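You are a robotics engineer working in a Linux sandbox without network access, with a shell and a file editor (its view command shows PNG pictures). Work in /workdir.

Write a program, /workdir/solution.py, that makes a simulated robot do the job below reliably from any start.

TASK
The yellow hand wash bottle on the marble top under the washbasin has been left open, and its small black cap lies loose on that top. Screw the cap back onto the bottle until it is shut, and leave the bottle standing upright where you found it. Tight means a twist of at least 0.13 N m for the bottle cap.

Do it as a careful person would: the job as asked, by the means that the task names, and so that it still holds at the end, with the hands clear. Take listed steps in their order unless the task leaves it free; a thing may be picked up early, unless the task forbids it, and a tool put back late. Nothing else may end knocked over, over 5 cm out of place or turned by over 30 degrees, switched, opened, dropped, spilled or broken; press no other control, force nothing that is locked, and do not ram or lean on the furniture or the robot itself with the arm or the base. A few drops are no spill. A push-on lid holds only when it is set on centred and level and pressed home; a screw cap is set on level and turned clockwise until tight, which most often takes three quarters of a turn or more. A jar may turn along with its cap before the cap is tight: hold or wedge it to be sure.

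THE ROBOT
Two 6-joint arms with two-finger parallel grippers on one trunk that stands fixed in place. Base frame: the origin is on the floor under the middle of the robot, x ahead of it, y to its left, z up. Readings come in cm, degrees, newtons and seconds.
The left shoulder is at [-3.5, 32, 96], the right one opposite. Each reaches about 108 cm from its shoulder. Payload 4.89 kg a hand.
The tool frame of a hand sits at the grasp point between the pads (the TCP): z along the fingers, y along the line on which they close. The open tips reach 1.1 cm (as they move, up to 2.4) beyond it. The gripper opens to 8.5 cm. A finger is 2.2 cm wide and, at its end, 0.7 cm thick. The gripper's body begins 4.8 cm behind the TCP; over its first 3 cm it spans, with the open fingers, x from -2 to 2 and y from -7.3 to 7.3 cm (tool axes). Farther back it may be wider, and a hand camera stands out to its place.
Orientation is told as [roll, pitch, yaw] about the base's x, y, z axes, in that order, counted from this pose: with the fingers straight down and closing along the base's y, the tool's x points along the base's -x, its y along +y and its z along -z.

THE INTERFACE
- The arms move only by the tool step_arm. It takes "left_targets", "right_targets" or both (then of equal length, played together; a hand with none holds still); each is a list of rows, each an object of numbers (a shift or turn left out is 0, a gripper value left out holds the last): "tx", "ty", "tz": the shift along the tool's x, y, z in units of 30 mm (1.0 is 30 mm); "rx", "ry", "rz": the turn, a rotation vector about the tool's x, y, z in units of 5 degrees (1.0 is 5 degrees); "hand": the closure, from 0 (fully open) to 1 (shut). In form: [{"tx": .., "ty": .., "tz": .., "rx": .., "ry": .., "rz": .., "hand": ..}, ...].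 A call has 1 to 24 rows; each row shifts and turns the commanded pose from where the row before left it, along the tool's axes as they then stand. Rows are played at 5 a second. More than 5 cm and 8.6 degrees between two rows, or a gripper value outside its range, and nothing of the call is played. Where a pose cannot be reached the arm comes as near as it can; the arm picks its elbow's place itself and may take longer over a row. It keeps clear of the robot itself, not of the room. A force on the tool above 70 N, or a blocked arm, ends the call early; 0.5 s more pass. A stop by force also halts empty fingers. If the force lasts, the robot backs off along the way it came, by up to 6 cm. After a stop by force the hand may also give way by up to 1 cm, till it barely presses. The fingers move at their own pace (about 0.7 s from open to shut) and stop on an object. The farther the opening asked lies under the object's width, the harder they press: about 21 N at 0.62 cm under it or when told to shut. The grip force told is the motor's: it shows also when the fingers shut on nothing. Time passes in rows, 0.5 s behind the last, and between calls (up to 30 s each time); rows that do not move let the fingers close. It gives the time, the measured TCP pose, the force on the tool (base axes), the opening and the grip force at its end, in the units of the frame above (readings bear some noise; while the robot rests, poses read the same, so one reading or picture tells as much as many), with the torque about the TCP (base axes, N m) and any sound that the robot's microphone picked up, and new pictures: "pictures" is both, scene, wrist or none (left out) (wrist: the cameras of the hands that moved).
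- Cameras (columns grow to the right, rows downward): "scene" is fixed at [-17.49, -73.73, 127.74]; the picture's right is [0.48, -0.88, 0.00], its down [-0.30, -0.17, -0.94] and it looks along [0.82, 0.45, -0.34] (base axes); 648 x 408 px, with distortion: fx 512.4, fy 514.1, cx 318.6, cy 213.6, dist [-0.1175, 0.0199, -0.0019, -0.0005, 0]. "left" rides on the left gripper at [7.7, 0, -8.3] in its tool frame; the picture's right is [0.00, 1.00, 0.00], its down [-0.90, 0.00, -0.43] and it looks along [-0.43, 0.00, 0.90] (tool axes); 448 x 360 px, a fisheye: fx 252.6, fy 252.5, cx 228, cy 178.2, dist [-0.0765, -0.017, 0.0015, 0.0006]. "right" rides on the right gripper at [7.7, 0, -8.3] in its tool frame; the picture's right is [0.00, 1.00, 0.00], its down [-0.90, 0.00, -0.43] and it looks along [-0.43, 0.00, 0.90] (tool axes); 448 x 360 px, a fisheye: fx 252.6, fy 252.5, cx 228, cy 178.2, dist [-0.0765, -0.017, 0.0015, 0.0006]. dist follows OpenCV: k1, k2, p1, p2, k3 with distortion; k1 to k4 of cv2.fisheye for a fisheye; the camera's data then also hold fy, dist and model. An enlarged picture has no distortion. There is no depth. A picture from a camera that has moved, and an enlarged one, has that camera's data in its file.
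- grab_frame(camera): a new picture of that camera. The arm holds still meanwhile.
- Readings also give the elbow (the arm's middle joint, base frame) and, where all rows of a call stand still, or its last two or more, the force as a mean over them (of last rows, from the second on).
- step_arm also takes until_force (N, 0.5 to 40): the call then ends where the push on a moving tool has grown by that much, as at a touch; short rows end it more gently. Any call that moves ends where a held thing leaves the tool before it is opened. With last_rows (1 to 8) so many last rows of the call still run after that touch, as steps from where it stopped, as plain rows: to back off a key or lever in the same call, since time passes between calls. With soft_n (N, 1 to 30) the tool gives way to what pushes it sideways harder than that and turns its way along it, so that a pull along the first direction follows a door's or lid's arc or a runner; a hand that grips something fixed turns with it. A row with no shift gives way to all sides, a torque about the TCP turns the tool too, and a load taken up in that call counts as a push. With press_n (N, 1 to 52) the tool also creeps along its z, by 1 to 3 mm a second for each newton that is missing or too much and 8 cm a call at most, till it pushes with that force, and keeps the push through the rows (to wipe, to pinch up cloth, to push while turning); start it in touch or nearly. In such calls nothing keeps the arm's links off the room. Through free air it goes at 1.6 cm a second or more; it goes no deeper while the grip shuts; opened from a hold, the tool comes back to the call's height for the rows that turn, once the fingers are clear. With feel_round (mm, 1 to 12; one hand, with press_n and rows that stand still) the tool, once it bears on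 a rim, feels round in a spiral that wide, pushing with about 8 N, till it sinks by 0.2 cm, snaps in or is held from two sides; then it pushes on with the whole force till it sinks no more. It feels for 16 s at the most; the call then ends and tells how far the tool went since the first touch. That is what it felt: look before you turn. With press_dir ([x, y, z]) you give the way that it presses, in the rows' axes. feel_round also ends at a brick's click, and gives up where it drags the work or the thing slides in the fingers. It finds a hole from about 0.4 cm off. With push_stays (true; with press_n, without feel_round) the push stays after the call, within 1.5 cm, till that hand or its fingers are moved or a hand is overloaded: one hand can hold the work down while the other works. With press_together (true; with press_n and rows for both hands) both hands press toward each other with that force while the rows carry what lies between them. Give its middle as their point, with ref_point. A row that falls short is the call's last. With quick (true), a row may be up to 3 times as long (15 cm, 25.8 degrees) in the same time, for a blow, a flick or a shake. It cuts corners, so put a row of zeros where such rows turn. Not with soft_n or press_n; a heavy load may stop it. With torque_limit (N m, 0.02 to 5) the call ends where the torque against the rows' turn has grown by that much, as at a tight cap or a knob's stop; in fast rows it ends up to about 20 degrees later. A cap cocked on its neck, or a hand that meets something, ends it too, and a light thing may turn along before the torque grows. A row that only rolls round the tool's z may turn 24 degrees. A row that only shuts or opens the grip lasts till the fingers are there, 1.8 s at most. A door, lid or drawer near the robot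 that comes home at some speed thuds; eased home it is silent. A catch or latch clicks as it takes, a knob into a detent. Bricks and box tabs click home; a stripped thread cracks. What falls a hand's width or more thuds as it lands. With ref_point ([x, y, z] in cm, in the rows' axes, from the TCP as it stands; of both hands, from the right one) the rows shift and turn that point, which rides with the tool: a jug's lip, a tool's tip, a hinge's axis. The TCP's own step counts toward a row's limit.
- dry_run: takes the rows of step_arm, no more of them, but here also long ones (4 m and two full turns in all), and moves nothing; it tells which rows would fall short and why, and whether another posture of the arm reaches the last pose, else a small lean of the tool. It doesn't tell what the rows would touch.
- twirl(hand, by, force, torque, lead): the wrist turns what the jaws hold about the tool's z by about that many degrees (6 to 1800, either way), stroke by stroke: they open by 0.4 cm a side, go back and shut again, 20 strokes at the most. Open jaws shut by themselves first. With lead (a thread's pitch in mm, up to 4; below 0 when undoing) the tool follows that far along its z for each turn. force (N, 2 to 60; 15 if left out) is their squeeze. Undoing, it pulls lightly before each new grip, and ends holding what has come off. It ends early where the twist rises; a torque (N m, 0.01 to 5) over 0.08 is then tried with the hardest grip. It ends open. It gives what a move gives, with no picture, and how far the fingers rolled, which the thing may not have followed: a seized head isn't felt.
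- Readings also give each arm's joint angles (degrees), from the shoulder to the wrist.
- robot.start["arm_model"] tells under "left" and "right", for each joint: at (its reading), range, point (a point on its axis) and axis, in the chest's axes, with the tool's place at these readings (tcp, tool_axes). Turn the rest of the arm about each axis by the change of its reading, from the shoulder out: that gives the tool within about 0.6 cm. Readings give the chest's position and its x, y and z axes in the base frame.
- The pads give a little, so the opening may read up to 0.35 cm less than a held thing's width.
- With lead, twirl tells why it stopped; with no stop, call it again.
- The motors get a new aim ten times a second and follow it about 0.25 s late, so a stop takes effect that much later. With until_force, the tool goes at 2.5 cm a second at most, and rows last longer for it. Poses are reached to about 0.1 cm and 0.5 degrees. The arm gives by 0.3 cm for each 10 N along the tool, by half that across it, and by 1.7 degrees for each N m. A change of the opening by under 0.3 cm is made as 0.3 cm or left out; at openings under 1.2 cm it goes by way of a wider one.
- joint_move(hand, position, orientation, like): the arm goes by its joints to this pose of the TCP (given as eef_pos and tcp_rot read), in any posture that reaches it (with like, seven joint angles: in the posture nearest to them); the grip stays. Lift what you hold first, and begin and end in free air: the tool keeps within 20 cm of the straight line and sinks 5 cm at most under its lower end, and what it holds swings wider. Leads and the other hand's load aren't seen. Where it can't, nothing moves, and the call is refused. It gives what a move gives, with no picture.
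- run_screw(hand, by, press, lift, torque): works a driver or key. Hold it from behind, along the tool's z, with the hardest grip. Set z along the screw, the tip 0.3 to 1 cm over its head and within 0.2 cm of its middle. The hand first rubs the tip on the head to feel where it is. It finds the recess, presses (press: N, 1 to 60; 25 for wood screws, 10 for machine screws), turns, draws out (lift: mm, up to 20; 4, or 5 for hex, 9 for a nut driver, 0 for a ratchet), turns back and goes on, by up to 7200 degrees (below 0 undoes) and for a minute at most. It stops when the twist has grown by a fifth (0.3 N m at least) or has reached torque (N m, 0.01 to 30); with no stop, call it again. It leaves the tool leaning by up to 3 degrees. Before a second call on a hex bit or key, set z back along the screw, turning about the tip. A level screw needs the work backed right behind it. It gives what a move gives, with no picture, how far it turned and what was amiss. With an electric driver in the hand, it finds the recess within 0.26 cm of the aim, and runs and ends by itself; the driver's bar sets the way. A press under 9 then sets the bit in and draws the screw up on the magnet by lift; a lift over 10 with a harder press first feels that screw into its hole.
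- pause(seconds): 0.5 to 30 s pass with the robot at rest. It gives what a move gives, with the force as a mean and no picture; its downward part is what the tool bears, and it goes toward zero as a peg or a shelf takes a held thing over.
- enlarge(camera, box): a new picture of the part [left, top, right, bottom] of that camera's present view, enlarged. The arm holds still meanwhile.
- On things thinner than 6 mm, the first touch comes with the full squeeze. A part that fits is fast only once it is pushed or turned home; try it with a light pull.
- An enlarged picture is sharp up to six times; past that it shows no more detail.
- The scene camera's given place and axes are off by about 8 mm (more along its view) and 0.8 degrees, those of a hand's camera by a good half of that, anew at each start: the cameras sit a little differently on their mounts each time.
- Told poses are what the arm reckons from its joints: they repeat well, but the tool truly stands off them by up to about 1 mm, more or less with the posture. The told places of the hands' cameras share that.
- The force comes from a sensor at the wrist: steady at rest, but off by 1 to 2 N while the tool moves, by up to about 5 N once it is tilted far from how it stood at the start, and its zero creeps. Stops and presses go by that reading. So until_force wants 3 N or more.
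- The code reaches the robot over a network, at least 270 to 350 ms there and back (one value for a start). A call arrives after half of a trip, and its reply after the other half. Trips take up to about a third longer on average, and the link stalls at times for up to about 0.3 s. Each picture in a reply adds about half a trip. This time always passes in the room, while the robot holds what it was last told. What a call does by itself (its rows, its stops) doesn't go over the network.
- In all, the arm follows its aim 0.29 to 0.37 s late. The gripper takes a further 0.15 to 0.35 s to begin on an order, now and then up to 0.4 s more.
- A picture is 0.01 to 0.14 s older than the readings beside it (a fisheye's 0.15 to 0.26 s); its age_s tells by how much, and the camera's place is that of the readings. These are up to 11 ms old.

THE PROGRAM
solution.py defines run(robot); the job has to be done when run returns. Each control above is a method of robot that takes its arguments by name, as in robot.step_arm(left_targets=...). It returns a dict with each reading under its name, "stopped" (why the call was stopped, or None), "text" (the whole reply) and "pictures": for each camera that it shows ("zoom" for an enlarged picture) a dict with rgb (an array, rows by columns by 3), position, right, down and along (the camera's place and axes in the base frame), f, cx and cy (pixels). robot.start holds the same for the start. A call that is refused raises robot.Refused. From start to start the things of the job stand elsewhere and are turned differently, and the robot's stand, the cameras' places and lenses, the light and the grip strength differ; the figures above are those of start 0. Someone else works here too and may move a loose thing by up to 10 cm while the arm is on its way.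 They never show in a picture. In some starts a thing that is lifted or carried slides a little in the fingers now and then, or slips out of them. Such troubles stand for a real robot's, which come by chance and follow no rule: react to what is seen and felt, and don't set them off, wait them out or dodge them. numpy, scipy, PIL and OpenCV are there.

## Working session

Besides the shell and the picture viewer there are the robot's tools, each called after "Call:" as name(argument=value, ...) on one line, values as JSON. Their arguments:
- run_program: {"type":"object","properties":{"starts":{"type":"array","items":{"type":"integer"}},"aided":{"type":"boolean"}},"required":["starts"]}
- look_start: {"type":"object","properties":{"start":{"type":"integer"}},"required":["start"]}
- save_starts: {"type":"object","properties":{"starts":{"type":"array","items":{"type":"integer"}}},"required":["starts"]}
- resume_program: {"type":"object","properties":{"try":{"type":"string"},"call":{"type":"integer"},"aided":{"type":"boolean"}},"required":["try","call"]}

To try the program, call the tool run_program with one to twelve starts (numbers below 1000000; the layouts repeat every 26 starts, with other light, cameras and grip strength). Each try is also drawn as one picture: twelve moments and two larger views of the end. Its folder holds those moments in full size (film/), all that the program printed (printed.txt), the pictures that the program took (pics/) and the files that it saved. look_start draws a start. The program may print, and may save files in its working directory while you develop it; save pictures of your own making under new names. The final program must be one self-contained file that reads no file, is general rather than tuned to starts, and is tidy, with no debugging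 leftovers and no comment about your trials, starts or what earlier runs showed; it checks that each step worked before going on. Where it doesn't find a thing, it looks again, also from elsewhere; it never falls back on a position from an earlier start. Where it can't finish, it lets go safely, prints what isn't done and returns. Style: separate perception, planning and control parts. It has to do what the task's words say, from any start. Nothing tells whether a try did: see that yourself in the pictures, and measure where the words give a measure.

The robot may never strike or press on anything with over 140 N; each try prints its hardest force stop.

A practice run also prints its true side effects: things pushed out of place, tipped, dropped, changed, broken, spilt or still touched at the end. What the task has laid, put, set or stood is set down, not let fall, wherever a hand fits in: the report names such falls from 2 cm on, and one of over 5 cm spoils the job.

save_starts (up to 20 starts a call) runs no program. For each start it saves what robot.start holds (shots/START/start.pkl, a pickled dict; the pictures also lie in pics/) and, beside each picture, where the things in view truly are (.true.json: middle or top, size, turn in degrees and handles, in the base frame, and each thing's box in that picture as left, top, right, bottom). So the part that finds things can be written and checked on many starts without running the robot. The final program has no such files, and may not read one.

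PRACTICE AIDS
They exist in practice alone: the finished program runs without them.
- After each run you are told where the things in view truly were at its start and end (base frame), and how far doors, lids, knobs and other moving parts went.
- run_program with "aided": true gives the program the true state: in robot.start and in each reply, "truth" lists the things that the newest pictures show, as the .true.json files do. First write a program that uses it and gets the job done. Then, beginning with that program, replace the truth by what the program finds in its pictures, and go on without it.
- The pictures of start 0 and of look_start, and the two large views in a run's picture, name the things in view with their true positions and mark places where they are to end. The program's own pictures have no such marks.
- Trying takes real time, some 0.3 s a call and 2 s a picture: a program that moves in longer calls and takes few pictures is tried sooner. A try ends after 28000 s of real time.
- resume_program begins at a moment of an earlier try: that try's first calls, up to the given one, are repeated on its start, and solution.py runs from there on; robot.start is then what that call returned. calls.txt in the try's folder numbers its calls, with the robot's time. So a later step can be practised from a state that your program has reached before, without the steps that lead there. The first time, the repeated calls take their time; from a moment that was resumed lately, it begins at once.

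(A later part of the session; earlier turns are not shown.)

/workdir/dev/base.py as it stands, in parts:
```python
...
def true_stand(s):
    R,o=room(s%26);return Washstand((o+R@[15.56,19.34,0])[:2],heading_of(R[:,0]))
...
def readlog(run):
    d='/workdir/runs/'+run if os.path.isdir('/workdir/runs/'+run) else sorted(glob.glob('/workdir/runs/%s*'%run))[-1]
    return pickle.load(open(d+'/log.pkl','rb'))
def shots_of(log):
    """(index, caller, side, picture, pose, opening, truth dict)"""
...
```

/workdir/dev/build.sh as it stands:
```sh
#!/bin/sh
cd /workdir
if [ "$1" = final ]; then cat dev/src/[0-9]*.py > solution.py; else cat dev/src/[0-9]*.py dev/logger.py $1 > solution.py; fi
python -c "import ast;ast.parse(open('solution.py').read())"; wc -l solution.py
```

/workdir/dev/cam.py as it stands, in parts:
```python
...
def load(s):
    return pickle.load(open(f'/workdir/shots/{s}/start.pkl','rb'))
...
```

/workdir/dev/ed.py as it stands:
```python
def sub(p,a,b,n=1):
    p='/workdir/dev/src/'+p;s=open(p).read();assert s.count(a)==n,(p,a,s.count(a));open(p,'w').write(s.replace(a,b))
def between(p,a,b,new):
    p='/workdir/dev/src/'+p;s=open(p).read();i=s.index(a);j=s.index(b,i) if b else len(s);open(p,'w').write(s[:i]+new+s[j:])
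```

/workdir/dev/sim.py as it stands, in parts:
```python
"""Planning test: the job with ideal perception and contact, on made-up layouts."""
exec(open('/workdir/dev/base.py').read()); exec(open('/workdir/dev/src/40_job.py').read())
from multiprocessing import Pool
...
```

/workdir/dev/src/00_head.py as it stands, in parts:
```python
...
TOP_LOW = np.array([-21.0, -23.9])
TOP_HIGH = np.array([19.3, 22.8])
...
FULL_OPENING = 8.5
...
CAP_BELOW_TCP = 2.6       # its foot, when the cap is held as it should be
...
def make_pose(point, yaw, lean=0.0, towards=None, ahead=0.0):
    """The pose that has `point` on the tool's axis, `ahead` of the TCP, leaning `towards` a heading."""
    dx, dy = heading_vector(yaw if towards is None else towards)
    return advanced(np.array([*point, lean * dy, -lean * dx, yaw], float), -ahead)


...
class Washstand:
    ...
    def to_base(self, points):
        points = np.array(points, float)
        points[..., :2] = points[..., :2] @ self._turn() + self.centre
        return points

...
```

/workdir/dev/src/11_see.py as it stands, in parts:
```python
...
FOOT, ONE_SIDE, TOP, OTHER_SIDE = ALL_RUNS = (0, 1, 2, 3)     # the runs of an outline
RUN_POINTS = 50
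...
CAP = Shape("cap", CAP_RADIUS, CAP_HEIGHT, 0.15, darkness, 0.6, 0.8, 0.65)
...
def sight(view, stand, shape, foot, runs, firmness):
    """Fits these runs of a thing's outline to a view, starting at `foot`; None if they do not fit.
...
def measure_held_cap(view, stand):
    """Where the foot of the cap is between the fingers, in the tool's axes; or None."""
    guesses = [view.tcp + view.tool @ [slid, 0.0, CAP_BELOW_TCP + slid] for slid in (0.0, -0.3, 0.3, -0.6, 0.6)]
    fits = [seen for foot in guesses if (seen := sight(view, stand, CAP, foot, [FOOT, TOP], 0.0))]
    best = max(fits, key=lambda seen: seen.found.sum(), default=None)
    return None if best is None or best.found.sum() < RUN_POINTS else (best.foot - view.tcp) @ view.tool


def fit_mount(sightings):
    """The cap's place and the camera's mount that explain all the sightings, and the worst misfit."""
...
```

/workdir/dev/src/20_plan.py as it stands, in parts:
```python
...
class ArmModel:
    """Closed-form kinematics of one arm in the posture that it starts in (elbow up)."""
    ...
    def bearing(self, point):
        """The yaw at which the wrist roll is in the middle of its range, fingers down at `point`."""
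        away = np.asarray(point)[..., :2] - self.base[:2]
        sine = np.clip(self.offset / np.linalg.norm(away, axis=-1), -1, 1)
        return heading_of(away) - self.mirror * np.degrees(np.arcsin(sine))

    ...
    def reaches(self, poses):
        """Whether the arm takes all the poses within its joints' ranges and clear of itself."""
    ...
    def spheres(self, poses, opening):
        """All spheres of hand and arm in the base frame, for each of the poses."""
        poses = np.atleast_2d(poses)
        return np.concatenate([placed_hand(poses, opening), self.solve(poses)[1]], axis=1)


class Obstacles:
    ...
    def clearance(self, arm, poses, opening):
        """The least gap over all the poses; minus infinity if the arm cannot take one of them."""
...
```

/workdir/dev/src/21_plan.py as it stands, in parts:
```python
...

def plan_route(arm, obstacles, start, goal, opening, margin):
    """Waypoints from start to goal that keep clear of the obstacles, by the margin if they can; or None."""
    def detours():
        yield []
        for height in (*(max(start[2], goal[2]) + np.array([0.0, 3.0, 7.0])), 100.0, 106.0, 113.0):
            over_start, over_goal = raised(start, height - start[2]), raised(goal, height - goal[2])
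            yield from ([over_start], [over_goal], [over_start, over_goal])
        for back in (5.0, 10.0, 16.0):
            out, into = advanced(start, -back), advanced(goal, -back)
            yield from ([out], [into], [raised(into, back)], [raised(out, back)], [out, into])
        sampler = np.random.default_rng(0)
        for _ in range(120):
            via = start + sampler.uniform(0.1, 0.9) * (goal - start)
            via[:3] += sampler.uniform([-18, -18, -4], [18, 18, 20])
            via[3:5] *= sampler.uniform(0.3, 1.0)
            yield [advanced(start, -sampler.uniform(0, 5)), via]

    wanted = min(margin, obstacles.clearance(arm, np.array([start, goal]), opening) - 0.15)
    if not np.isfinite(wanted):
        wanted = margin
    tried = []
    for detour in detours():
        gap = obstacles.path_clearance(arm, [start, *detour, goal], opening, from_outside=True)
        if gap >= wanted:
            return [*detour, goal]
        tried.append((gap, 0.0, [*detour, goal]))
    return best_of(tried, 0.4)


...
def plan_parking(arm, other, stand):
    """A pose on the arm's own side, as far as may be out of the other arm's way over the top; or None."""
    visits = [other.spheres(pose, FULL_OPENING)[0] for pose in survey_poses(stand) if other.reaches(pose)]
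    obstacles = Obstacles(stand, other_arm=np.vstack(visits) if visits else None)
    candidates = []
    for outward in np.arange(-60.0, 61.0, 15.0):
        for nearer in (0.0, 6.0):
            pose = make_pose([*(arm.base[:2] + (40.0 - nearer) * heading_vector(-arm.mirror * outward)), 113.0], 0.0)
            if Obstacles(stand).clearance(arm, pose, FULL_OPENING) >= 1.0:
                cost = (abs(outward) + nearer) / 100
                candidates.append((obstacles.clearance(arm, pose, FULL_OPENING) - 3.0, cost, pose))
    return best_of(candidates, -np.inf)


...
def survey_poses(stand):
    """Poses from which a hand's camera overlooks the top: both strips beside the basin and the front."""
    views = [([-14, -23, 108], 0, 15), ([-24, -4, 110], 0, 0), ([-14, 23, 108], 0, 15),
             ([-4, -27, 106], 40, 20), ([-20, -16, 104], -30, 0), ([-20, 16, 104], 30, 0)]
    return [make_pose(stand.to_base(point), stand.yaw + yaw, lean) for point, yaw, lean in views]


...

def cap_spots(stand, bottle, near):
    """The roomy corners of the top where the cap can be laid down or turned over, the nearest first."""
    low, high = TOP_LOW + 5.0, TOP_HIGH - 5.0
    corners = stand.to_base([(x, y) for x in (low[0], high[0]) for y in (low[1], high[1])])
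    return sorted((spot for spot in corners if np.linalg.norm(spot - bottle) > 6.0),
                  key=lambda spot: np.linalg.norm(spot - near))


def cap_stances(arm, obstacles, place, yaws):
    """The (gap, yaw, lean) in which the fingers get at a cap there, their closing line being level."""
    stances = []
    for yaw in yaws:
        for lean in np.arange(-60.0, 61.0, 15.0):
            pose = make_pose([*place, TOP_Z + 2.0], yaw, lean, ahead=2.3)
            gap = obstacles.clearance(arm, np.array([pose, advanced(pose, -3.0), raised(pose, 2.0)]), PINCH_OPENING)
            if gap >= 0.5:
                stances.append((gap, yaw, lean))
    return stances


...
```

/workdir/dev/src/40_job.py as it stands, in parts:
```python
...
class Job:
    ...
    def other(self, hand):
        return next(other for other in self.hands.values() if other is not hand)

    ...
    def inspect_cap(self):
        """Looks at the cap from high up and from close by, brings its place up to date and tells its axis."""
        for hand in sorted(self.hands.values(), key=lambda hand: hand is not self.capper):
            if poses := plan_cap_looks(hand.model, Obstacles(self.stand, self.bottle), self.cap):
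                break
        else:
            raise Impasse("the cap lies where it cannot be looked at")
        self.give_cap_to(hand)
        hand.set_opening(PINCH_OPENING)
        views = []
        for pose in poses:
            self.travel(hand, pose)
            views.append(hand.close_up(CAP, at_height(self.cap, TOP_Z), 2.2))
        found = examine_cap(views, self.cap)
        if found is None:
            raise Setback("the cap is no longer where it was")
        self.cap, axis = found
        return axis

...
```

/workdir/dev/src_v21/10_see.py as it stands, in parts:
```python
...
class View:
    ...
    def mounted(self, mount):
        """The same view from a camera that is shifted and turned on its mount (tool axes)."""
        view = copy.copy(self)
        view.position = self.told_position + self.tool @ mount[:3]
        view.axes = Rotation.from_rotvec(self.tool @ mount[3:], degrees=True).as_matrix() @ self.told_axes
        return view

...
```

View /workdir/dev/a.png

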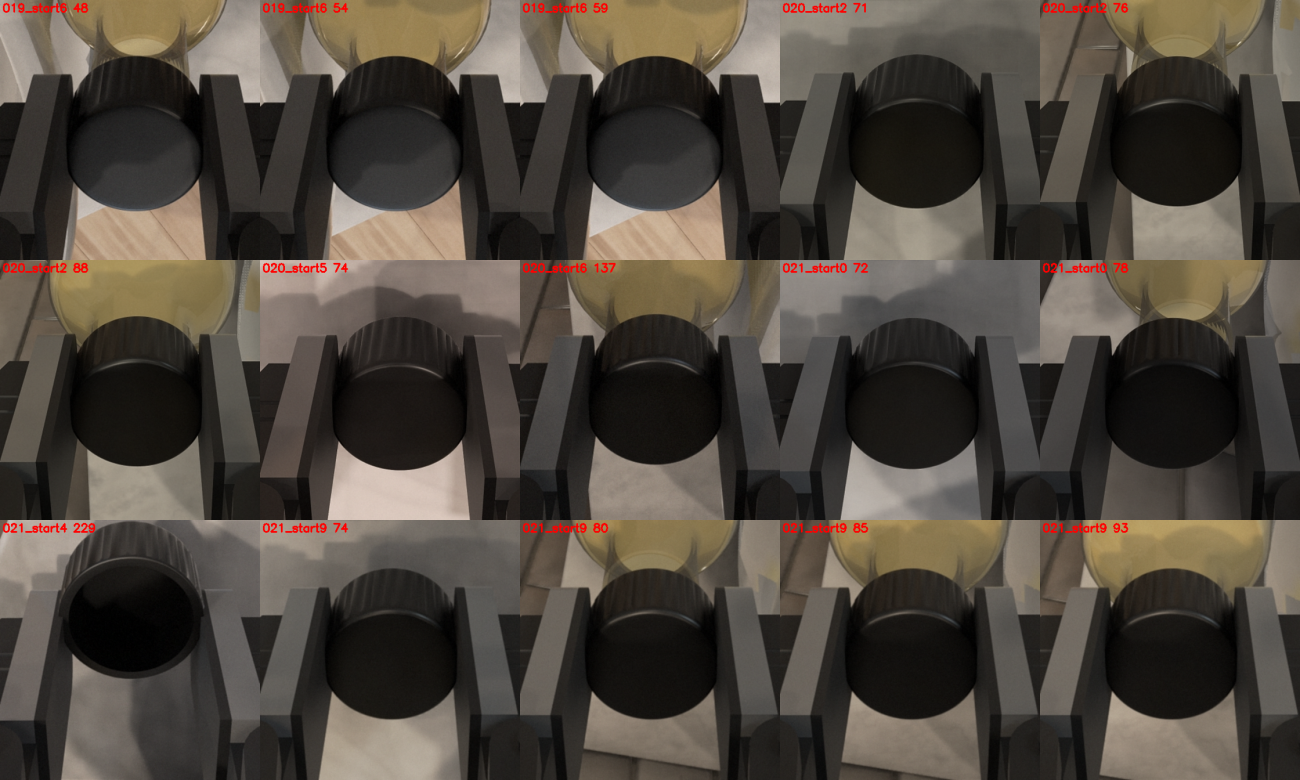

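```bash
cd /workdir; cat > dev/q2.py <<'EOF'
exec(open('/workdir/dev/base.py').read())
import re
out=[]
def count(view,stand):
    guesses = [view.tcp + view.tool @ [slid, 0.0, CAP_BELOW_TCP + slid] for slid in (0.0, -0.3, 0.3, -0.6, 0.6)]
    return [seen.found.sum() if (seen := sight(view, stand, CAP, foot, [FOOT, TOP], 0.0)) else 0 for foot in guesses]
for d in sorted(glob.glob('runs/02*')):
    if not os.path.exists(d+'/log.pkl'): continue
    S=[s for s in shots_of(readlog(os.path.basename(d))) if 'held_cap' in s['who'] and s['name']=='enlarge']
    M=[(int(m[0]),np.array(m[1].split(),float)) for m in re.findall(r'(\d+) fit_mount.*mount \[(.*?)\]',open(d+'/printed.txt').read())]
    st=true_stand(int(d.split('start')[1].split('_')[0]))
    for s in S:
        ms=[m for i,m in M if i<s['i']]
        if not ms: continue
        v=s['view'].mounted(ms[-1]); c=count(v,st); out.append(max(c))
        if max(c)<80 or c[0]<max(c)-10: print(d,s['i'],np.array(c),measure_held_cap(v,st))
print(len(out),np.percentile(out,[0,2,10,50]))
EOF
python dev/q2.py
```

```text
runs/021_start4 166 [55 55 88 37 87] [0.36 0.   2.72]
runs/021_start4 229 [55 40 48 44 62] [ 0.87 -0.04  3.09]
219 [62.   86.36 88.   95.  ]
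```

```bash
cd /workdir; python - <<'EOF'
exec(open('/workdir/dev/ed.py').read())
sub('11_see.py','best.found.sum() < RUN_POINTS','best.found.sum() < 1.3 * RUN_POINTS')
EOF
sh dev/build.sh; timeout 570 python dev/sim.py 200 250 "MOVED=True" | grep -v '^ok' | cut -c1-420
```

```text
1850 solution.py
hm  201 yaw 0 c [65. 15.] b [  4.3 -20.5] cap [-14.9 -13.1] left gap (0.4, 'shift_cap<_shift<right_cap') share 0.88 off 0.3 n 88 t 14 ['Setback: no way was found to bring cap and bottle together.', 'The bottle is shut and stands at its place.']
hm  203 yaw 0 c [65. 25.] b [ -6.8 -20. ] cap [-18.5 -13.5] left gap (0.3, 'travel<set_cap_on<fetch_and_set_cap') share 0.88 off 0.0 n 61 t 9 ['Setback: the fingers cannot get at the cap.', 'The bottle is shut and stands at its place.']
hm  205 yaw 0 c [55. -5.] b [ 12.8 -15.7] cap [ -8.5 -20.3] left gap (0.4, 'shift_cap<_shift<right_cap') share 0.88 off 0.3 n 102 t 22 ['Setback: no way was found to bring cap and bottle together.', 'The bottle is shut and stands at its place.']
hm  206 yaw 0 c [55. 20.] b [ -2.3 -19.7] cap [-16.7 -15.5] left gap (0.4, 'shift_cap<_shift<right_cap') share 0.85 off 1.2 n 72 t 15 ['Setback: no way was found to bring cap and bottle together.', 'The bottle is shut and stands at its place.']
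hm  207 yaw 0 c [45.  0.] b [ 13.5 -17.8] cap [-10.6 -19.7] left gap (0.4, 'shift_cap<_shift<right_cap') share 0.88 off 0.0 n 95 t 21 ['Setback: no way was found to bring cap and bottle together.', 'The bottle is shut and stands at its place.']
hm  208 yaw -45 c [45.  5.] b [  5.1 -20. ] cap [ -8.7 -17.5] left gap (-2.8, 'travel<lower_cap<shift_cap') share 0.85 off 0.3 n 91 t 15 ['Setback: no way was found to bring cap and bottle together.', 'The bottle is shut and stands at its place.']
hm  209 yaw 0 c [55. 15.] b [ 10.6 -16.8] cap [ -8.7 -17.5] left gap (0.4, 'shift_cap<_shift<right_cap') share 0.56 off 0.6 n 95 t 16 ['Setback: no way was found to bring cap and bottle together.', 'The bottle is shut and stands at its place.']
hm  210 yaw -45 c [60. 10.] b [  9.  -21.2] cap [-11.6 -18. ] right gap (0.4, 'shift_cap<_shift<right_cap') share 0.88 off 0.1 n 106 t 16 ['Setback: no way was found to bring cap and bottle together.', 'The bottle is shut and stands at its place.']
hm  211 yaw 0 c [50.  5.] b [  0.2 -21. ] cap [-15.4 -16.6] left gap (0.4, 'shift_cap<_shift<right_cap') share 0.88 off 0.0 n 65 t 13 ['Setback: no way was found to bring cap and bottle together.', 'The bottle is shut and stands at its place.']
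BAD 212 yaw -45 c [50. -5.] b [ 15.9 -19.5] cap [-17.  -22.3] right gap (-1.8, 'travel<inspect_cap<right_cap') share 0.17 off 0.0 n 59 t 64 ['Setback: no way was found to bring cap and bottle together.', 'Setback: the bottle is no longer where it was.', 'Not done: the cap is not on the bottle.']
hm  213 yaw 0 c [ 55. -10.] b [ -2.9 -19.5] cap [ -7.9 -19. ] left gap (0.4, 'shift_cap<_shift<right_cap') share 0.88 off 0.0 n 64 t 10 ['Setback: no way was found to bring cap and bottle together.', 'The bottle is shut and stands at its place.']
hm  214 yaw 0 c [50. -5.] b [ 14.5 -17.1] cap [-14.6 -16. ] left gap (0.4, 'shift_cap<_shift<right_cap') share 0.88 off 0.5 n 96 t 17 ['Setback: no way was found to bring cap and bottle together.', 'The bottle is shut and stands at its place.']
hm  215 yaw 0 c [60. 20.] b [ 16.1 -21.4] cap [-10.2 -16.9] left gap (0.4, 'shift_cap<_shift<right_cap') share 0.65 off 0.2 n 105 t 17 ['Setback: no way was found to bring cap and bottle together.', 'The bottle is shut and stands at its place.']
hm  216 yaw -45 c [ 60. -10.] b [ 13.1 -17.8] cap [-12.3 -17.5] right gap (-4.9, 'travel<inspect_cap<right_cap') share 0.88 off 0.1 n 113 t 18 ['Setback: no way was found to bring cap and bottle together.', 'The bottle is shut and stands at its place.']
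hm  217 yaw 0 c [65. 25.] b [  9.6 -17.2] cap [-18.1 -12.8] left gap (0.4, 'shift_cap<_shift<right_cap') share 0.42 off 0.7 n 106 t 16 ['Setback: no way was found to bring cap and bottle together.', 'The bottle is shut and stands at its place.']
hm  220 yaw -45 c [70. 10.] b [ 12.7 -20. ] cap [-18.2 -14.4] right gap (-6.5, 'travel<inspect_cap<right_cap') share 0.00 off 0.1 n 97 t 12 ['Setback: no way was found to bring cap and bottle together.', 'The bottle is shut and stands at its place.']
hm  221 yaw 0 c [50.  5.] b [ 14.  -17.1] cap [-18.5 -13.3] left gap (0.4, 'shift_cap<_shift<right_cap') share 0.88 off 0.3 n 94 t 19 ['Setback: no way was found to bring cap and bottle together.', 'The bottle is shut and stands at its place.']
hm  224 yaw -45 c [60.  0.] b [  6.7 -20.8] cap [-13.8 -14.5] right gap (0.1, 'travel<inspect_cap<right_cap') share 0.88 off 0.1 n 108 t 13 ['Setback: no way was found to bring cap and bottle together.', 'The bottle is shut and stands at its place.']
hm  225 yaw -45 c [60.  0.] b [ 16.5 -20. ] cap [-18.4 -13. ] right gap (0.4, 'shift_cap<_shift<right_cap') share 0.65 off 0.3 n 108 t 15 ['Setback: no way was found to bring cap and bottle together.', 'The bottle is shut and stands at its place.']
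hm  226 yaw -45 c [55. 10.] b [  7.4 -18.5] cap [-17.  -13.1] right gap (0.4, 'shift_cap<_shift<right_cap') share 0.58 off 0.5 n 109 t 16 ['Setback: no way was found to bring cap and bottle together.', 'The bottle is shut and stands at its place.']
hm  230 yaw 0 c [ 60. -10.] b [ -4.1 -19.6] cap [ -8.6 -19.5] left gap (0.4, 'shift_cap<_shift<right_cap') share 0.88 off 0.0 n 62 t 11 ['Setback: no way was found to bring cap and bottle together.', 'The bottle is shut and stands at its place.']
hm  232 yaw 0 c [ 40. -10.] b [ 11.2 -19.4] cap [-13.7 -16.8] left gap (0.4, 'shift_cap<_shift<right_cap') share 0.88 off 0.2 n 101 t 17 ['Setback: no way was found to bring cap and bottle together.', 'The bottle is shut and stands at its place.']
hm  233 yaw 0 c [ 40. -10.] b [  0.6 -20.1] cap [-15.7 -13.3] left gap (0.4, 'shift_cap<_shift<right_cap') share 0.88 off 0.1 n 92 t 12 ['Setback: no way was found to bring cap and bottle together.', 'The bottle is shut and stands at its place.']
hm  234 yaw 0 c [65.  0.] b [ -1.8 -19.6] cap [-15.5 -15.2] left gap (0.4, 'shift_cap<_shift<right_cap') share 0.88 off 0.0 n 67 t 9 ['Setback: no way was found to bring cap and bottle together.', 'The bottle is shut and stands at its place.']
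hm  235 yaw 0 c [50. -5.] b [ 10.8 -18.1] cap [-19.  -12.4] left gap (0.4, 'shift_cap<_shift<right_cap') share 0.88 off 0.1 n 96 t 13 ['Setback: no way was found to bring cap and bottle together.', 'The bottle is shut and stands at its place.']
hm  238 yaw 0 c [50.  0.] b [ 15.3 -17.6] cap [-10.  -16.8] left gap (0.4, 'shift_cap<_shift<right_cap') share 0.88 off 0.1 n 95 t 14 ['Setback: no way was found to bring cap and bottle together.', 'The bottle is shut and stands at its place.']
BAD 239 yaw -45 c [ 45. -10.] b [  9.2 -18.8] cap [ -8.3 -17.7] left gap (-1.5, 'travel<inspect_cap<right_cap') share 1.00 off 0.0 n 12 t 5 ['Setback: no way was found to bring cap and bottle together.', 'Setback: the cap lies where it cannot be brought to the bottle.', 'Not done: the cap is not on the bottle.']
BAD 240 yaw 0 c [40. 20.] b [ -6.5 -19.5] cap [-10.9 -16.5] left gap (1.7, 'travel<park<give_cap_to') share 1.00 off 0.0 n 9 t 2 ['Setback: no way was found to bring cap and bottle together.', 'Setback: the cap lies where it cannot be brought to the bottle.', 'Not done: the cap is not on the bottle.']
hm  241 yaw 0 c [40. 20.] b [ 14.1 -16.4] cap [-10.  -16.3] left gap (-0.0, 'shift_cap<_shift<right_cap') share 0.88 off 0.1 n 108 t 10 ['Setback: no way was found to bring cap and bottle together.', 'The bottle is shut and stands at its place.']
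hm  247 yaw 0 c [45. 10.] b [ 14.6 -16.8] cap [ -9.7 -18.6] left gap (0.4, 'shift_cap<_shift<right_cap') share 0.88 off 0.1 n 94 t 14 ['Setback: no way was found to bring cap and bottle together.', 'The bottle is shut and stands at its place.']
BAD 249 yaw -45 c [ 45. -15.] b [ -0.3 -20.3] cap [-12.9 -15.5] left gap (-7.2, 'travel<inspect_cap<right_cap') share 1.00 off 0.0 n 14 t 4 ['Setback: no way was found to bring cap and bottle together.', 'Setback: the cap lies where it cannot be brought to the bottle.', 'Not done: the cap is not on the bottle.']
```

Call:
run_program(starts=[104,105,106,107,108,109], aided=true)

```text
start 104: the program ran to its end; ended at 407 s after 200 calls; force stops 0; side effects: none; picture: runs/027_start104/film.png
truly, at the start (base frame, cm): hand wash bottle middle [62.2, -62.4, 85.0], turned -111.0 degrees; bottle cap middle [42.4, -42.4, 77.3], turned -45.0 degrees; tap lever middle [83.7, -45.0, 107.1], turned to 0.0 degrees (shut 0.0, open 48.0); temperature knob middle [84.3, -45.7, 112.2], turned to 0.0 degrees (shut -45.0, open 45.0)
truly, at the end (base frame, cm): hand wash bottle middle [62.4, -62.3, 85.0], turned -109.0 degrees; bottle cap middle [62.4, -62.3, 93.0], turned -45.0 degrees; tap lever middle [83.7, -45.0, 107.1], turned to 0.0 degrees (shut 0.0, open 48.0); temperature knob middle [84.3, -45.7, 112.2], turned to 0.0 degrees (shut -45.0, open 45.0)
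truly, parts that move: tap lever turns from 0 (shut) to 48 (open) degrees: 0 at the start, 0 to 0 on the way, 0 at the end; temperature knob turns from -45 (shut) to 45 (open) degrees: 0 at the start, 0 to 0 on the way, 0 at the end; vanity drawer slides from 0 (shut) to 300 (open) mm: 0 at the start, 0 to 0 on the way, 0 at the end
      TRUTH 1 2.7 tle [62.2, -62.4, 85.0] -111.0 0
      TRUTH 1 2.7 cap [42.4, -42.4, 77.3] -45.0 0
  2 plan_work right [ 13.4 -18.9] [  4.5 -20.9]
  7 glance ['cap', 'bottle'] [ 61.857 -63.104] [ 41.917 -42.837]
  17 fit_mount cap [ 42.33 -42.49] mount [-0.51 -0.01  0.33 -0.09 -0.11 -0.03] 0.006
      INHAND 32 70.6 tle [3.9  0.31 9.03 0.3 ] ['haul', 'carry_bottle']
      TRUTH 34 73.7 tle [59.7, -60.6, 85.0] -107.0 0
Setback: the bottle slid down in the fingers.
  44 examine_cap (array([ 42.326, -42.558]), array([0., 0., 1.])) true [ 42.4 -42.4  77.3   0. ]
  63 plan_work right [  3.1 -20.8] [  3.1 -20.8]
  75 fit_mount cap [ 42.34 -42.5 ] mount [-0.61  0.16  0.34  0.14  0.07  0.45] 0.011
  87 measure_bottle [ 54.298 -56.536] [ 54.4 -56.5]
  99 measure_held_cap [-0.03 -0.11  2.47] z -15.18
  105 measure_held_cap [ 0.   -0.11  2.44] z 1.20
  111 measure_held_cap [-0.01 -0.06  2.51] z 0.01
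  123 measure_held_cap [ 0.01 -0.08  2.49] z -0.01
  130 measure_held_cap [-0.01 -0.08  2.48] z -0.80
      TRUTH 131 244.7 tle [54.5, -56.2, 85.0] -103.0 0
      TRUTH 131 244.7 cap [54.5, -56.2, 93.3] -45.0 0
      INHAND 139 262.4 cap [-0.3  -0.01  1.9   0.2 ] ['start_thread', 'tighten']
      INHAND 142 267.3 tle [-0.11 -0.01 10.02  0.1 ] ['haul', 'tighten']
      TRUTH 148 278.4 tle [45.9, -47.9, 85.0] -104.0 0
      TRUTH 148 278.4 cap [45.9, -47.9, 93.1] 136.0 0
      TRUTH 161 328.6 tle [45.6, -48.0, 85.0] -109.0 0
      STOP 161 the twist at the wrist rose to the torque asked for
  169 final_twist 0.22 turned 365 grips 39.1 39.8
      TRUTH 195 391.1 tle [62.4, -62.3, 85.0] -109.0 0
      TRUTH 195 391.1 cap [62.4, -62.3, 93.0] -45.0 0
The bottle is shut and stands at its place.
calls 201 time 406.8

start 105: the program ran to its end; ended at 240 s after 100 calls; force stops 0; side effects: none; picture: runs/027_start105/film.png
truly, at the start (base frame, cm): hand wash bottle middle [76.3, 4.5, 85.0], turned 117.0 degrees; bottle cap middle [60.0, 5.0, 77.3], turned 0.0 degrees; tap lever middle [91.0, 32.3, 107.1], turned to 0.0 degrees (shut 0.0, open 48.0); temperature knob middle [92.0, 32.3, 112.2], turned to 0.0 degrees (shut -45.0, open 45.0)
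truly, at the end (base frame, cm): hand wash bottle middle [76.4, 4.2, 85.0], turned 110.0 degrees; bar of soap middle [58.0, -57.0, 79.0], turned -90.0 degrees; soap dish middle [58.0, -57.0, 77.8], turned -90.0 degrees; basin plug middle [71.0, -53.0, 78.1], turned 0.0 degrees
truly, parts that move: tap lever turns from 0 (shut) to 48 (open) degrees: 0 at the start, 0 to 0 on the way, 0 at the end; temperature knob turns from -45 (shut) to 45 (open) degrees: 0 at the start, 0 to 0 on the way, 0 at the end; vanity drawer slides from 0 (shut) to 300 (open) mm: 0 at the start, 0 to 0 on the way, 0 at the end; soap pump slides from 0 (shut) to 13 (open) mm: -0 at the start, -0 to -0 on the way, -0 at the end
      TRUTH 1 2.8 tle [76.3, 4.5, 85.0] 117.0 0
      TRUTH 1 2.8 cap [60.0, 5.0, 77.3] 0.0 0
  2 plan_work left [  1.5 -20.3] [  1.5 -20.3]
  7 glance ['bottle', 'cap'] [76.906  4.071] [60.155  4.732]
  17 fit_mount cap [60.06  4.84] mount [-0.12  0.14  0.54 -0.04  0.01 -0.01] 0.003
  32 fit_mount cap [60.06  4.84] mount [ 0.    0.18  0.63  0.05 -0.28 -0.04] 0.016
  46 measure_bottle [76.38  4.33] [76.3  4.5]
  58 measure_held_cap [ 0.04 -0.07  2.76] z -15.22
  64 measure_held_cap [ 0.04 -0.09  2.78] z 1.12
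  71 measure_held_cap [ 0.07 -0.09  2.79] z -0.82
      STOP 84 the twist at the wrist rose to the torque asked for
  90 final_twist 0.22 turned 367 grips 21.3 22.3
The bottle is shut and stands at its place.
calls 101 time 239.9

start 106: the program ran to its end; ended at 306 s after 141 calls; force stops 0; side effects: none; picture: runs/027_start106/film.png
truly, at the start (base frame, cm): hand wash bottle middle [86.9, -1.2, 85.0], turned 45.0 degrees; bottle cap middle [70.0, 0.0, 77.3], turned 0.0 degrees
truly, at the end (base frame, cm): hand wash bottle middle [86.9, -1.1, 85.0], turned 45.0 degrees
truly, parts that move: vanity drawer slides from 0 (shut) to 300 (open) mm: 0 at the start, 0 to 0 on the way, 0 at the end; tap lever turns from 0 (shut) to 48 (open) degrees: 0 at the start, 0 to 0 on the way, 0 at the end
      TRUTH 1 2.7 tle [86.9, -1.2, 85.0] 45.0 0
      TRUTH 1 2.7 cap [70.0, 0.0, 77.3] 0.0 0
  2 plan_work left [  1.5 -20.8] [ -3.  -20.9]
  7 glance ['cap', 'bottle'] [87.687 -0.87 ] [70.383  0.039]
  17 fit_mount cap [70.02 -0.01] mount [ 0.07  0.3   0.65 -0.09  0.15 -0.05] 0.005
  40 plan_work left [ -5.3 -20.2] [ -5.3 -20.2]
  52 fit_mount cap [70.01  0.  ] mount [-0.05  0.4   0.66 -0.01  0.36  0.38] 0.016
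  64 measure_bottle [79.9   -0.819] [79.9 -0.8]
  76 measure_held_cap [ 0.09 -0.01  2.6 ] z -15.33
  81 measure_held_cap [ 0.09 -0.01  2.58] z 1.16
  87 measure_held_cap [0.14 0.01 2.61] z -0.84
      STOP 108 the twist at the wrist rose to the torque asked for
  114 final_twist 0.23 turned 344 grips 37.3 37.7
      TRUTH 135 289.6 cap [86.9, -1.1, 93.0] -2.0 0
The bottle is shut and stands at its place.
calls 142 time 305.7

start 107: the program ran to its end; ended at 304 s after 133 calls; force stops 0; side effects: none; picture: runs/027_start107/film.png
truly, at the start (base frame, cm): hand wash bottle middle [83.3, -6.1, 85.0], turned -24.0 degrees; bottle cap middle [65.0, -5.0, 77.3], turned 0.0 degrees; tap lever middle [96.0, 22.3, 107.1], turned to 0.0 degrees (shut 0.0, open 48.0); temperature knob middle [97.0, 22.3, 112.2], turned to 0.0 degrees (shut -45.0, open 45.0)
truly, at the end (base frame, cm): hand wash bottle middle [83.3, -6.1, 85.0], turned -20.0 degrees
truly, parts that move: tap lever turns from 0 (shut) to 48 (open) degrees: 0 at the start, 0 to 0 on the way, 0 at the end; temperature knob turns from -45 (shut) to 45 (open) degrees: 0 at the start, 0 to 0 on the way, 0 at the end; vanity drawer slides from 0 (shut) to 300 (open) mm: 0 at the start, 0 to 0 on the way, 0 at the end
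      TRUTH 1 2.7 tle [83.3, -6.1, 85.0] -24.0 0
      TRUTH 1 2.7 cap [65.0, -5.0, 77.3] 0.0 0
  2 plan_work left [  3.3 -20.3] [ -1.5 -20.9]
  17 fit_mount cap [64.89 -4.94] mount [ 0.01 -0.22  0.08  0.11  0.01  0.03] 0.002
  39 plan_work left [ -1.6 -21. ] [ -1.6 -21. ]
  51 fit_mount cap [64.9  -4.93] mount [ 0.07 -0.3   0.07  0.01 -0.1  -0.22] 0.011
  65 measure_bottle [78.495 -6.593] [78.6 -6.6]
  77 measure_held_cap [0.07 0.02 2.71] z -15.27
  83 measure_held_cap [0.08 0.05 2.72] z 1.08
  89 measure_held_cap [0.06 0.04 2.72] z -0.84
      STOP 102 the twist at the wrist rose to the torque asked for
  108 final_twist 0.25 turned 343 grips 34.9 34.4
The bottle is shut and stands at its place.
calls 134 time 303.5

start 108: the program ran to its end; ended at 242 s after 105 calls; force stops 0; side effects: none; picture: runs/027_start108/film.png
truly, at the start (base frame, cm): hand wash bottle middle [70.2, -1.4, 85.0], turned -113.0 degrees; tap lever middle [86.0, 27.3, 107.1], turned to 0.0 degrees (shut 0.0, open 48.0); temperature knob middle [87.0, 27.3, 112.2], turned to 0.0 degrees (shut -45.0, open 45.0); soap pump middle [78.8, -62.0, 91.9], slid to -0.0 (shut 0.0, open 1.3); bottle cap middle [55.0, 0.0, 77.3], turned 0.0 degrees; basin plug middle [66.0, -58.0, 78.1], turned 0.0 degrees
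truly, at the end (base frame, cm): hand wash bottle middle [70.2, -1.5, 85.0], turned -118.0 degrees; bar of soap middle [53.0, -62.0, 79.0], turned -90.0 degrees; soap dish middle [53.0, -62.0, 77.8], turned -90.0 degrees; tap lever middle [86.0, 27.3, 107.1], turned to 0.0 degrees (shut 0.0, open 48.0); temperature knob middle [87.0, 27.3, 112.2], turned to 0.0 degrees (shut -45.0, open 45.0); soap pump middle [78.8, -62.0, 91.9], slid to -0.0 (shut 0.0, open 1.3); basin plug middle [66.0, -58.0, 78.1], turned 0.0 degrees
truly, parts that move: tap lever turns from 0 (shut) to 48 (open) degrees: 0 at the start, 0 to 0 on the way, 0 at the end; temperature knob turns from -45 (shut) to 45 (open) degrees: 0 at the start, 0 to 0 on the way, 0 at the end; soap pump slides from 0 (shut) to 13 (open) mm: -0 at the start, -0 to -0 on the way, -0 at the end
      TRUTH 1 2.7 tle [70.2, -1.4, 85.0] -113.0 0
      TRUTH 1 2.7 cap [55.0, 0.0, 77.3] 0.0 0
  2 plan_work left [ -0.4 -20.3] [ -0.4 -20.3]
  17 fit_mount cap [54.92 -0.01] mount [ 0.3   0.18 -0.59 -0.14  0.01 -0.07] 0.006
  32 fit_mount cap [54.92 -0.01] mount [ 0.46  0.2  -0.63 -0.15 -0.25  0.12] 0.012
  46 measure_bottle [70.131 -1.39 ] [70.2 -1.4]
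  58 measure_held_cap [-0.19  0.05  2.82] z -15.37
  64 measure_held_cap [-0.17  0.02  2.82] z 1.04
  76 measure_held_cap [-0.17  0.02  2.84] z -0.91
      STOP 90 the twist at the wrist rose to the torque asked for
  96 final_twist 0.25 turned 342 grips 23.2 22.3
The bottle is shut and stands at its place.
calls 106 time 241.6

start 109: the program ran to its end; ended at 316 s after 138 calls; force stops 0; side effects: none; picture: runs/027_start109/film.png
truly, at the start (base frame, cm): hand wash bottle middle [81.3, 10.3, 85.0], turned -10.0 degrees; bottle cap middle [60.0, 10.0, 77.3], turned 0.0 degrees; tap lever middle [91.0, 37.3, 107.1], turned to 0.0 degrees (shut 0.0, open 48.0); temperature knob middle [92.0, 37.3, 112.2], turned to 0.0 degrees (shut -45.0, open 45.0)
truly, at the end (base frame, cm): hand wash bottle middle [81.5, 9.8, 85.0], turned -14.0 degrees; bar of soap middle [58.0, -52.0, 79.0], turned -90.0 degrees; soap dish middle [58.0, -52.0, 77.8], turned -90.0 degrees; open tin of marble wax middle [67.5, -57.5, 78.1], turned -90.0 degrees; basin plug middle [71.0, -48.0, 78.1], turned 0.0 degrees; soap pump middle [83.8, -52.0, 91.9], slid to -0.0 (shut 0.0, open 1.3)
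truly, parts that move: tap lever turns from 0 (shut) to 48 (open) degrees: 0 at the start, 0 to 0 on the way, 0 at the end; temperature knob turns from -45 (shut) to 45 (open) degrees: 0 at the start, 0 to 0 on the way, 0 at the end; soap pump slides from 0 (shut) to 13 (open) mm: -0 at the start, -0 to -0 on the way, -0 at the end; vanity drawer slides from 0 (shut) to 300 (open) mm: 0 at the start, 0 to 0 on the way, 0 at the end
      TRUTH 1 2.7 tle [81.3, 10.3, 85.0] -10.0 0
      TRUTH 1 2.7 cap [60.0, 10.0, 77.3] 0.0 0
  2 plan_work left [  6.1 -18.9] [  3.8 -20.9]
  17 fit_mount cap [60.01  9.95] mount [ 0.01 -0.11  0.08  0.06  0.07  0.02] 0.006
      TRUTH 34 71.7 tle [79.3, 8.4, 85.0] -11.0 0
  39 plan_work left [  3.9 -20.9] [  3.9 -20.9]
  51 fit_mount cap [60.01  9.95] mount [-0.31 -0.22 -0.03 -0.18  0.75  0.03] 0.006
  65 measure_bottle [79.289  8.382] [79.3  8.4]
  77 measure_held_cap [ 0.06 -0.08  2.62] z -15.34
  83 measure_held_cap [ 0.12 -0.07  2.62] z 1.03
  90 measure_held_cap [ 0.1  -0.06  2.63] z -0.88
      STOP 108 the twist at the wrist rose to the torque asked for
  114 final_twist 0.22 turned 340 grips 24.9 24.8
The bottle is shut and stands at its place.
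calls 139 time 316.2
```

```bash
cd /workdir; python - <<'EOF'
exec(open('/workdir/dev/ed.py').read())
sub('21_plan.py' if 'def plan_route' in open('dev/src/21_plan.py').read() else '20_plan.py','''    wanted = min(margin, obstacles.clearance(arm, np.array([start, goal]), opening) - 0.15)
    if not np.isfinite(wanted):
        wanted = margin
    tried = []
''','''    at_start, at_goal = (obstacles.clearance(arm, pose, opening) for pose in (start, goal))
    if at_goal < 0.0:
        return None
    wanted = min(margin, at_goal - 0.15, at_start - 0.15 if np.isfinite(at_start) else margin)
    tried = []
''')
sub('21_plan.py','''    visits = [other.spheres(pose, FULL_OPENING)[0] for pose in survey_poses(stand) if other.reaches(pose)]
''','''    over_top = [make_pose([*corner, z], other.bearing(corner) + turn) for corner in top_corners(stand)
                for z in (CAP_LOOK_Z, NECK_LOOK_Z) for turn in (-90.0, 0.0, 90.0)]
    visits = [other.spheres(pose, FULL_OPENING)[0] for pose in over_top + survey_poses(stand) if other.reaches(pose)]
''')
between('21_plan.py','def cap_spots','def cap_stances','''def top_corners(stand):
    """The roomy places on the top, between its corners and the basin."""
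    low, high = TOP_LOW + 5.0, TOP_HIGH - 5.0
    return stand.to_base([(x, y) for x in (low[0], high[0]) for y in (low[1], high[1])])


def cap_spots(stand, bottle, near):
    """The free corners of the top, where the cap can be laid down or turned over, the nearest first."""
    return sorted((spot for spot in top_corners(stand) if np.linalg.norm(spot - bottle) > 6.0),
                  key=lambda spot: np.linalg.norm(spot - near))


''')
sub('40_job.py','''        for hand in sorted(self.hands.values(), key=lambda hand: hand is not self.capper):
''','''        nearest_first = sorted(self.hands.values(), key=lambda hand: np.linalg.norm(hand.model.base[:2] - self.cap))
        for hand in sorted(nearest_first, key=lambda hand: hand is not self.capper):
''')
EOF
cat > dev/q2.py <<'EOF'
exec(open('/workdir/dev/base.py').read())
D0=load(1); arms={k:ArmModel(D0,k) for k in('left','right')}
for s in range(14):
    st=true_stand(s); t=time.time()
    print(s,st.centre,plan_parking(arms['left'],arms['right'],st)[:2],plan_parking(arms['right'],arms['left'],st)[:2],round(time.time()-t,2))
EOF
python dev/q2.py; timeout 570 python dev/sim.py 200 250 "MOVED=True" | grep -v '^ok' | grep -v "gap (0.[34], 'shift_cap.*together.', 'The bottle is shut" | cut -c1-420
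```

```text
0 [ 67.08 -39.73] [46.01 41.98] [ 44.65 -52.37] 0.27
1 [75.56 24.34] [46.01 41.98] [ 46.01 -42.02] 0.23
2 [85.56 19.34] [46.01 41.98] [ 46.01 -42.02] 0.17
3 [80.56 14.34] [46.01 41.98] [ 46.01 -42.02] 0.19
4 [70.56 19.34] [46.01 41.98] [ 46.01 -42.02] 0.27
5 [75.56 29.34] [40.01 41.98] [ 46.01 -42.02] 0.23
6 [ 63.58 -43.23] [46.01 41.98] [ 44.65 -52.37] 0.26
7 [ 70.68 -43.23] [46.01 41.98] [ 46.01 -42.02] 0.23
8 [80.56 19.34] [46.01 41.98] [ 46.01 -42.02] 0.18
9 [70.56 19.34] [46.01 41.98] [ 46.01 -42.02] 0.25
10 [75.56 19.34] [46.01 41.98] [ 46.01 -42.02] 0.21
11 [75.56 24.34] [46.01 41.98] [ 46.01 -42.02] 0.21
12 [70.56 44.34] [44.65 52.33] [ 44.65 -31.67] 0.18
13 [50.56 14.34] [35.45 58.98] [ 46.01 -42.02] 0.29
hm  203 yaw 0 c [65. 25.] b [ -6.8 -20. ] cap [-18.5 -13.5] left gap (0.3, 'travel<set_cap_on<fetch_and_set_cap') share 0.88 off 0.0 n 61 t 8 ['Setback: the fingers cannot get at the cap.', 'The bottle is shut and stands at its place.']
BAD 208 yaw -45 c [45.  5.] b [  5.1 -20. ] cap [ -8.7 -17.5] right gap (1.2, 'travel<inspect_cap<right_cap') share 1.00 off 0.0 n 8 t 3 ['Setback: no way was found to bring cap and bottle together.', 'Setback: the cap lies where it cannot be brought to the bottle.', 'Not done: the cap is not on the bottle.']
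BAD 212 yaw -45 c [50. -5.] b [ 15.9 -19.5] cap [-17.  -22.3] right gap (0.4, 'shift_cap<_shift<right_cap') share 0.17 off 0.0 n 54 t 48 ['Setback: no way was found to bring cap and bottle together.', 'Setback: the bottle is no longer where it was.', 'Not done: the cap is not on the bottle.']
hm  220 yaw -45 c [70. 10.] b [ 12.7 -20. ] cap [-18.2 -14.4] right gap (0.6, 'travel<sight_cap<calibrate') share 0.00 off 0.1 n 92 t 8 ['Setback: no way was found to bring cap and bottle together.', 'The bottle is shut and stands at its place.']
hm  224 yaw -45 c [60.  0.] b [  6.7 -20.8] cap [-13.8 -14.5] right gap (0.2, 'shift_cap<_shift<right_cap') share 0.88 off 0.1 n 103 t 10 ['Setback: no way was found to bring cap and bottle together.', 'The bottle is shut and stands at its place.']
BAD 239 yaw -45 c [ 45. -10.] b [  9.2 -18.8] cap [ -8.3 -17.7] right gap (4.0, 'travel<inspect_cap<right_cap') share 1.00 off 0.0 n 8 t 2 ['Setback: no way was found to bring cap and bottle together.', 'Setback: the cap lies where it cannot be brought to the bottle.', 'Not done: the cap is not on the bottle.']
BAD 240 yaw 0 c [40. 20.] b [ -6.5 -19.5] cap [-10.9 -16.5] left gap (1.7, 'travel<park<give_cap_to') share 1.00 off 0.0 n 9 t 3 ['Setback: no way was found to bring cap and bottle together.', 'Setback: the cap lies where it cannot be brought to the bottle.', 'Not done: the cap is not on the bottle.']
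hm  241 yaw 0 c [40. 20.] b [ 14.1 -16.4] cap [-10.  -16.3] left gap (-0.0, 'shift_cap<_shift<right_cap') share 0.88 off 0.1 n 108 t 11 ['Setback: no way was found to bring cap and bottle together.', 'The bottle is shut and stands at its place.']
BAD 249 yaw -45 c [ 45. -15.] b [ -0.3 -20.3] cap [-12.9 -15.5] right gap (1.9, 'travel<park<clear_hands') share 1.00 off 0.0 n 10 t 2 ['Setback: no way was found to bring cap and bottle together.', 'Setback: the cap lies where it cannot be brought to the bottle.', 'Not done: the cap is not on the bottle.']
```

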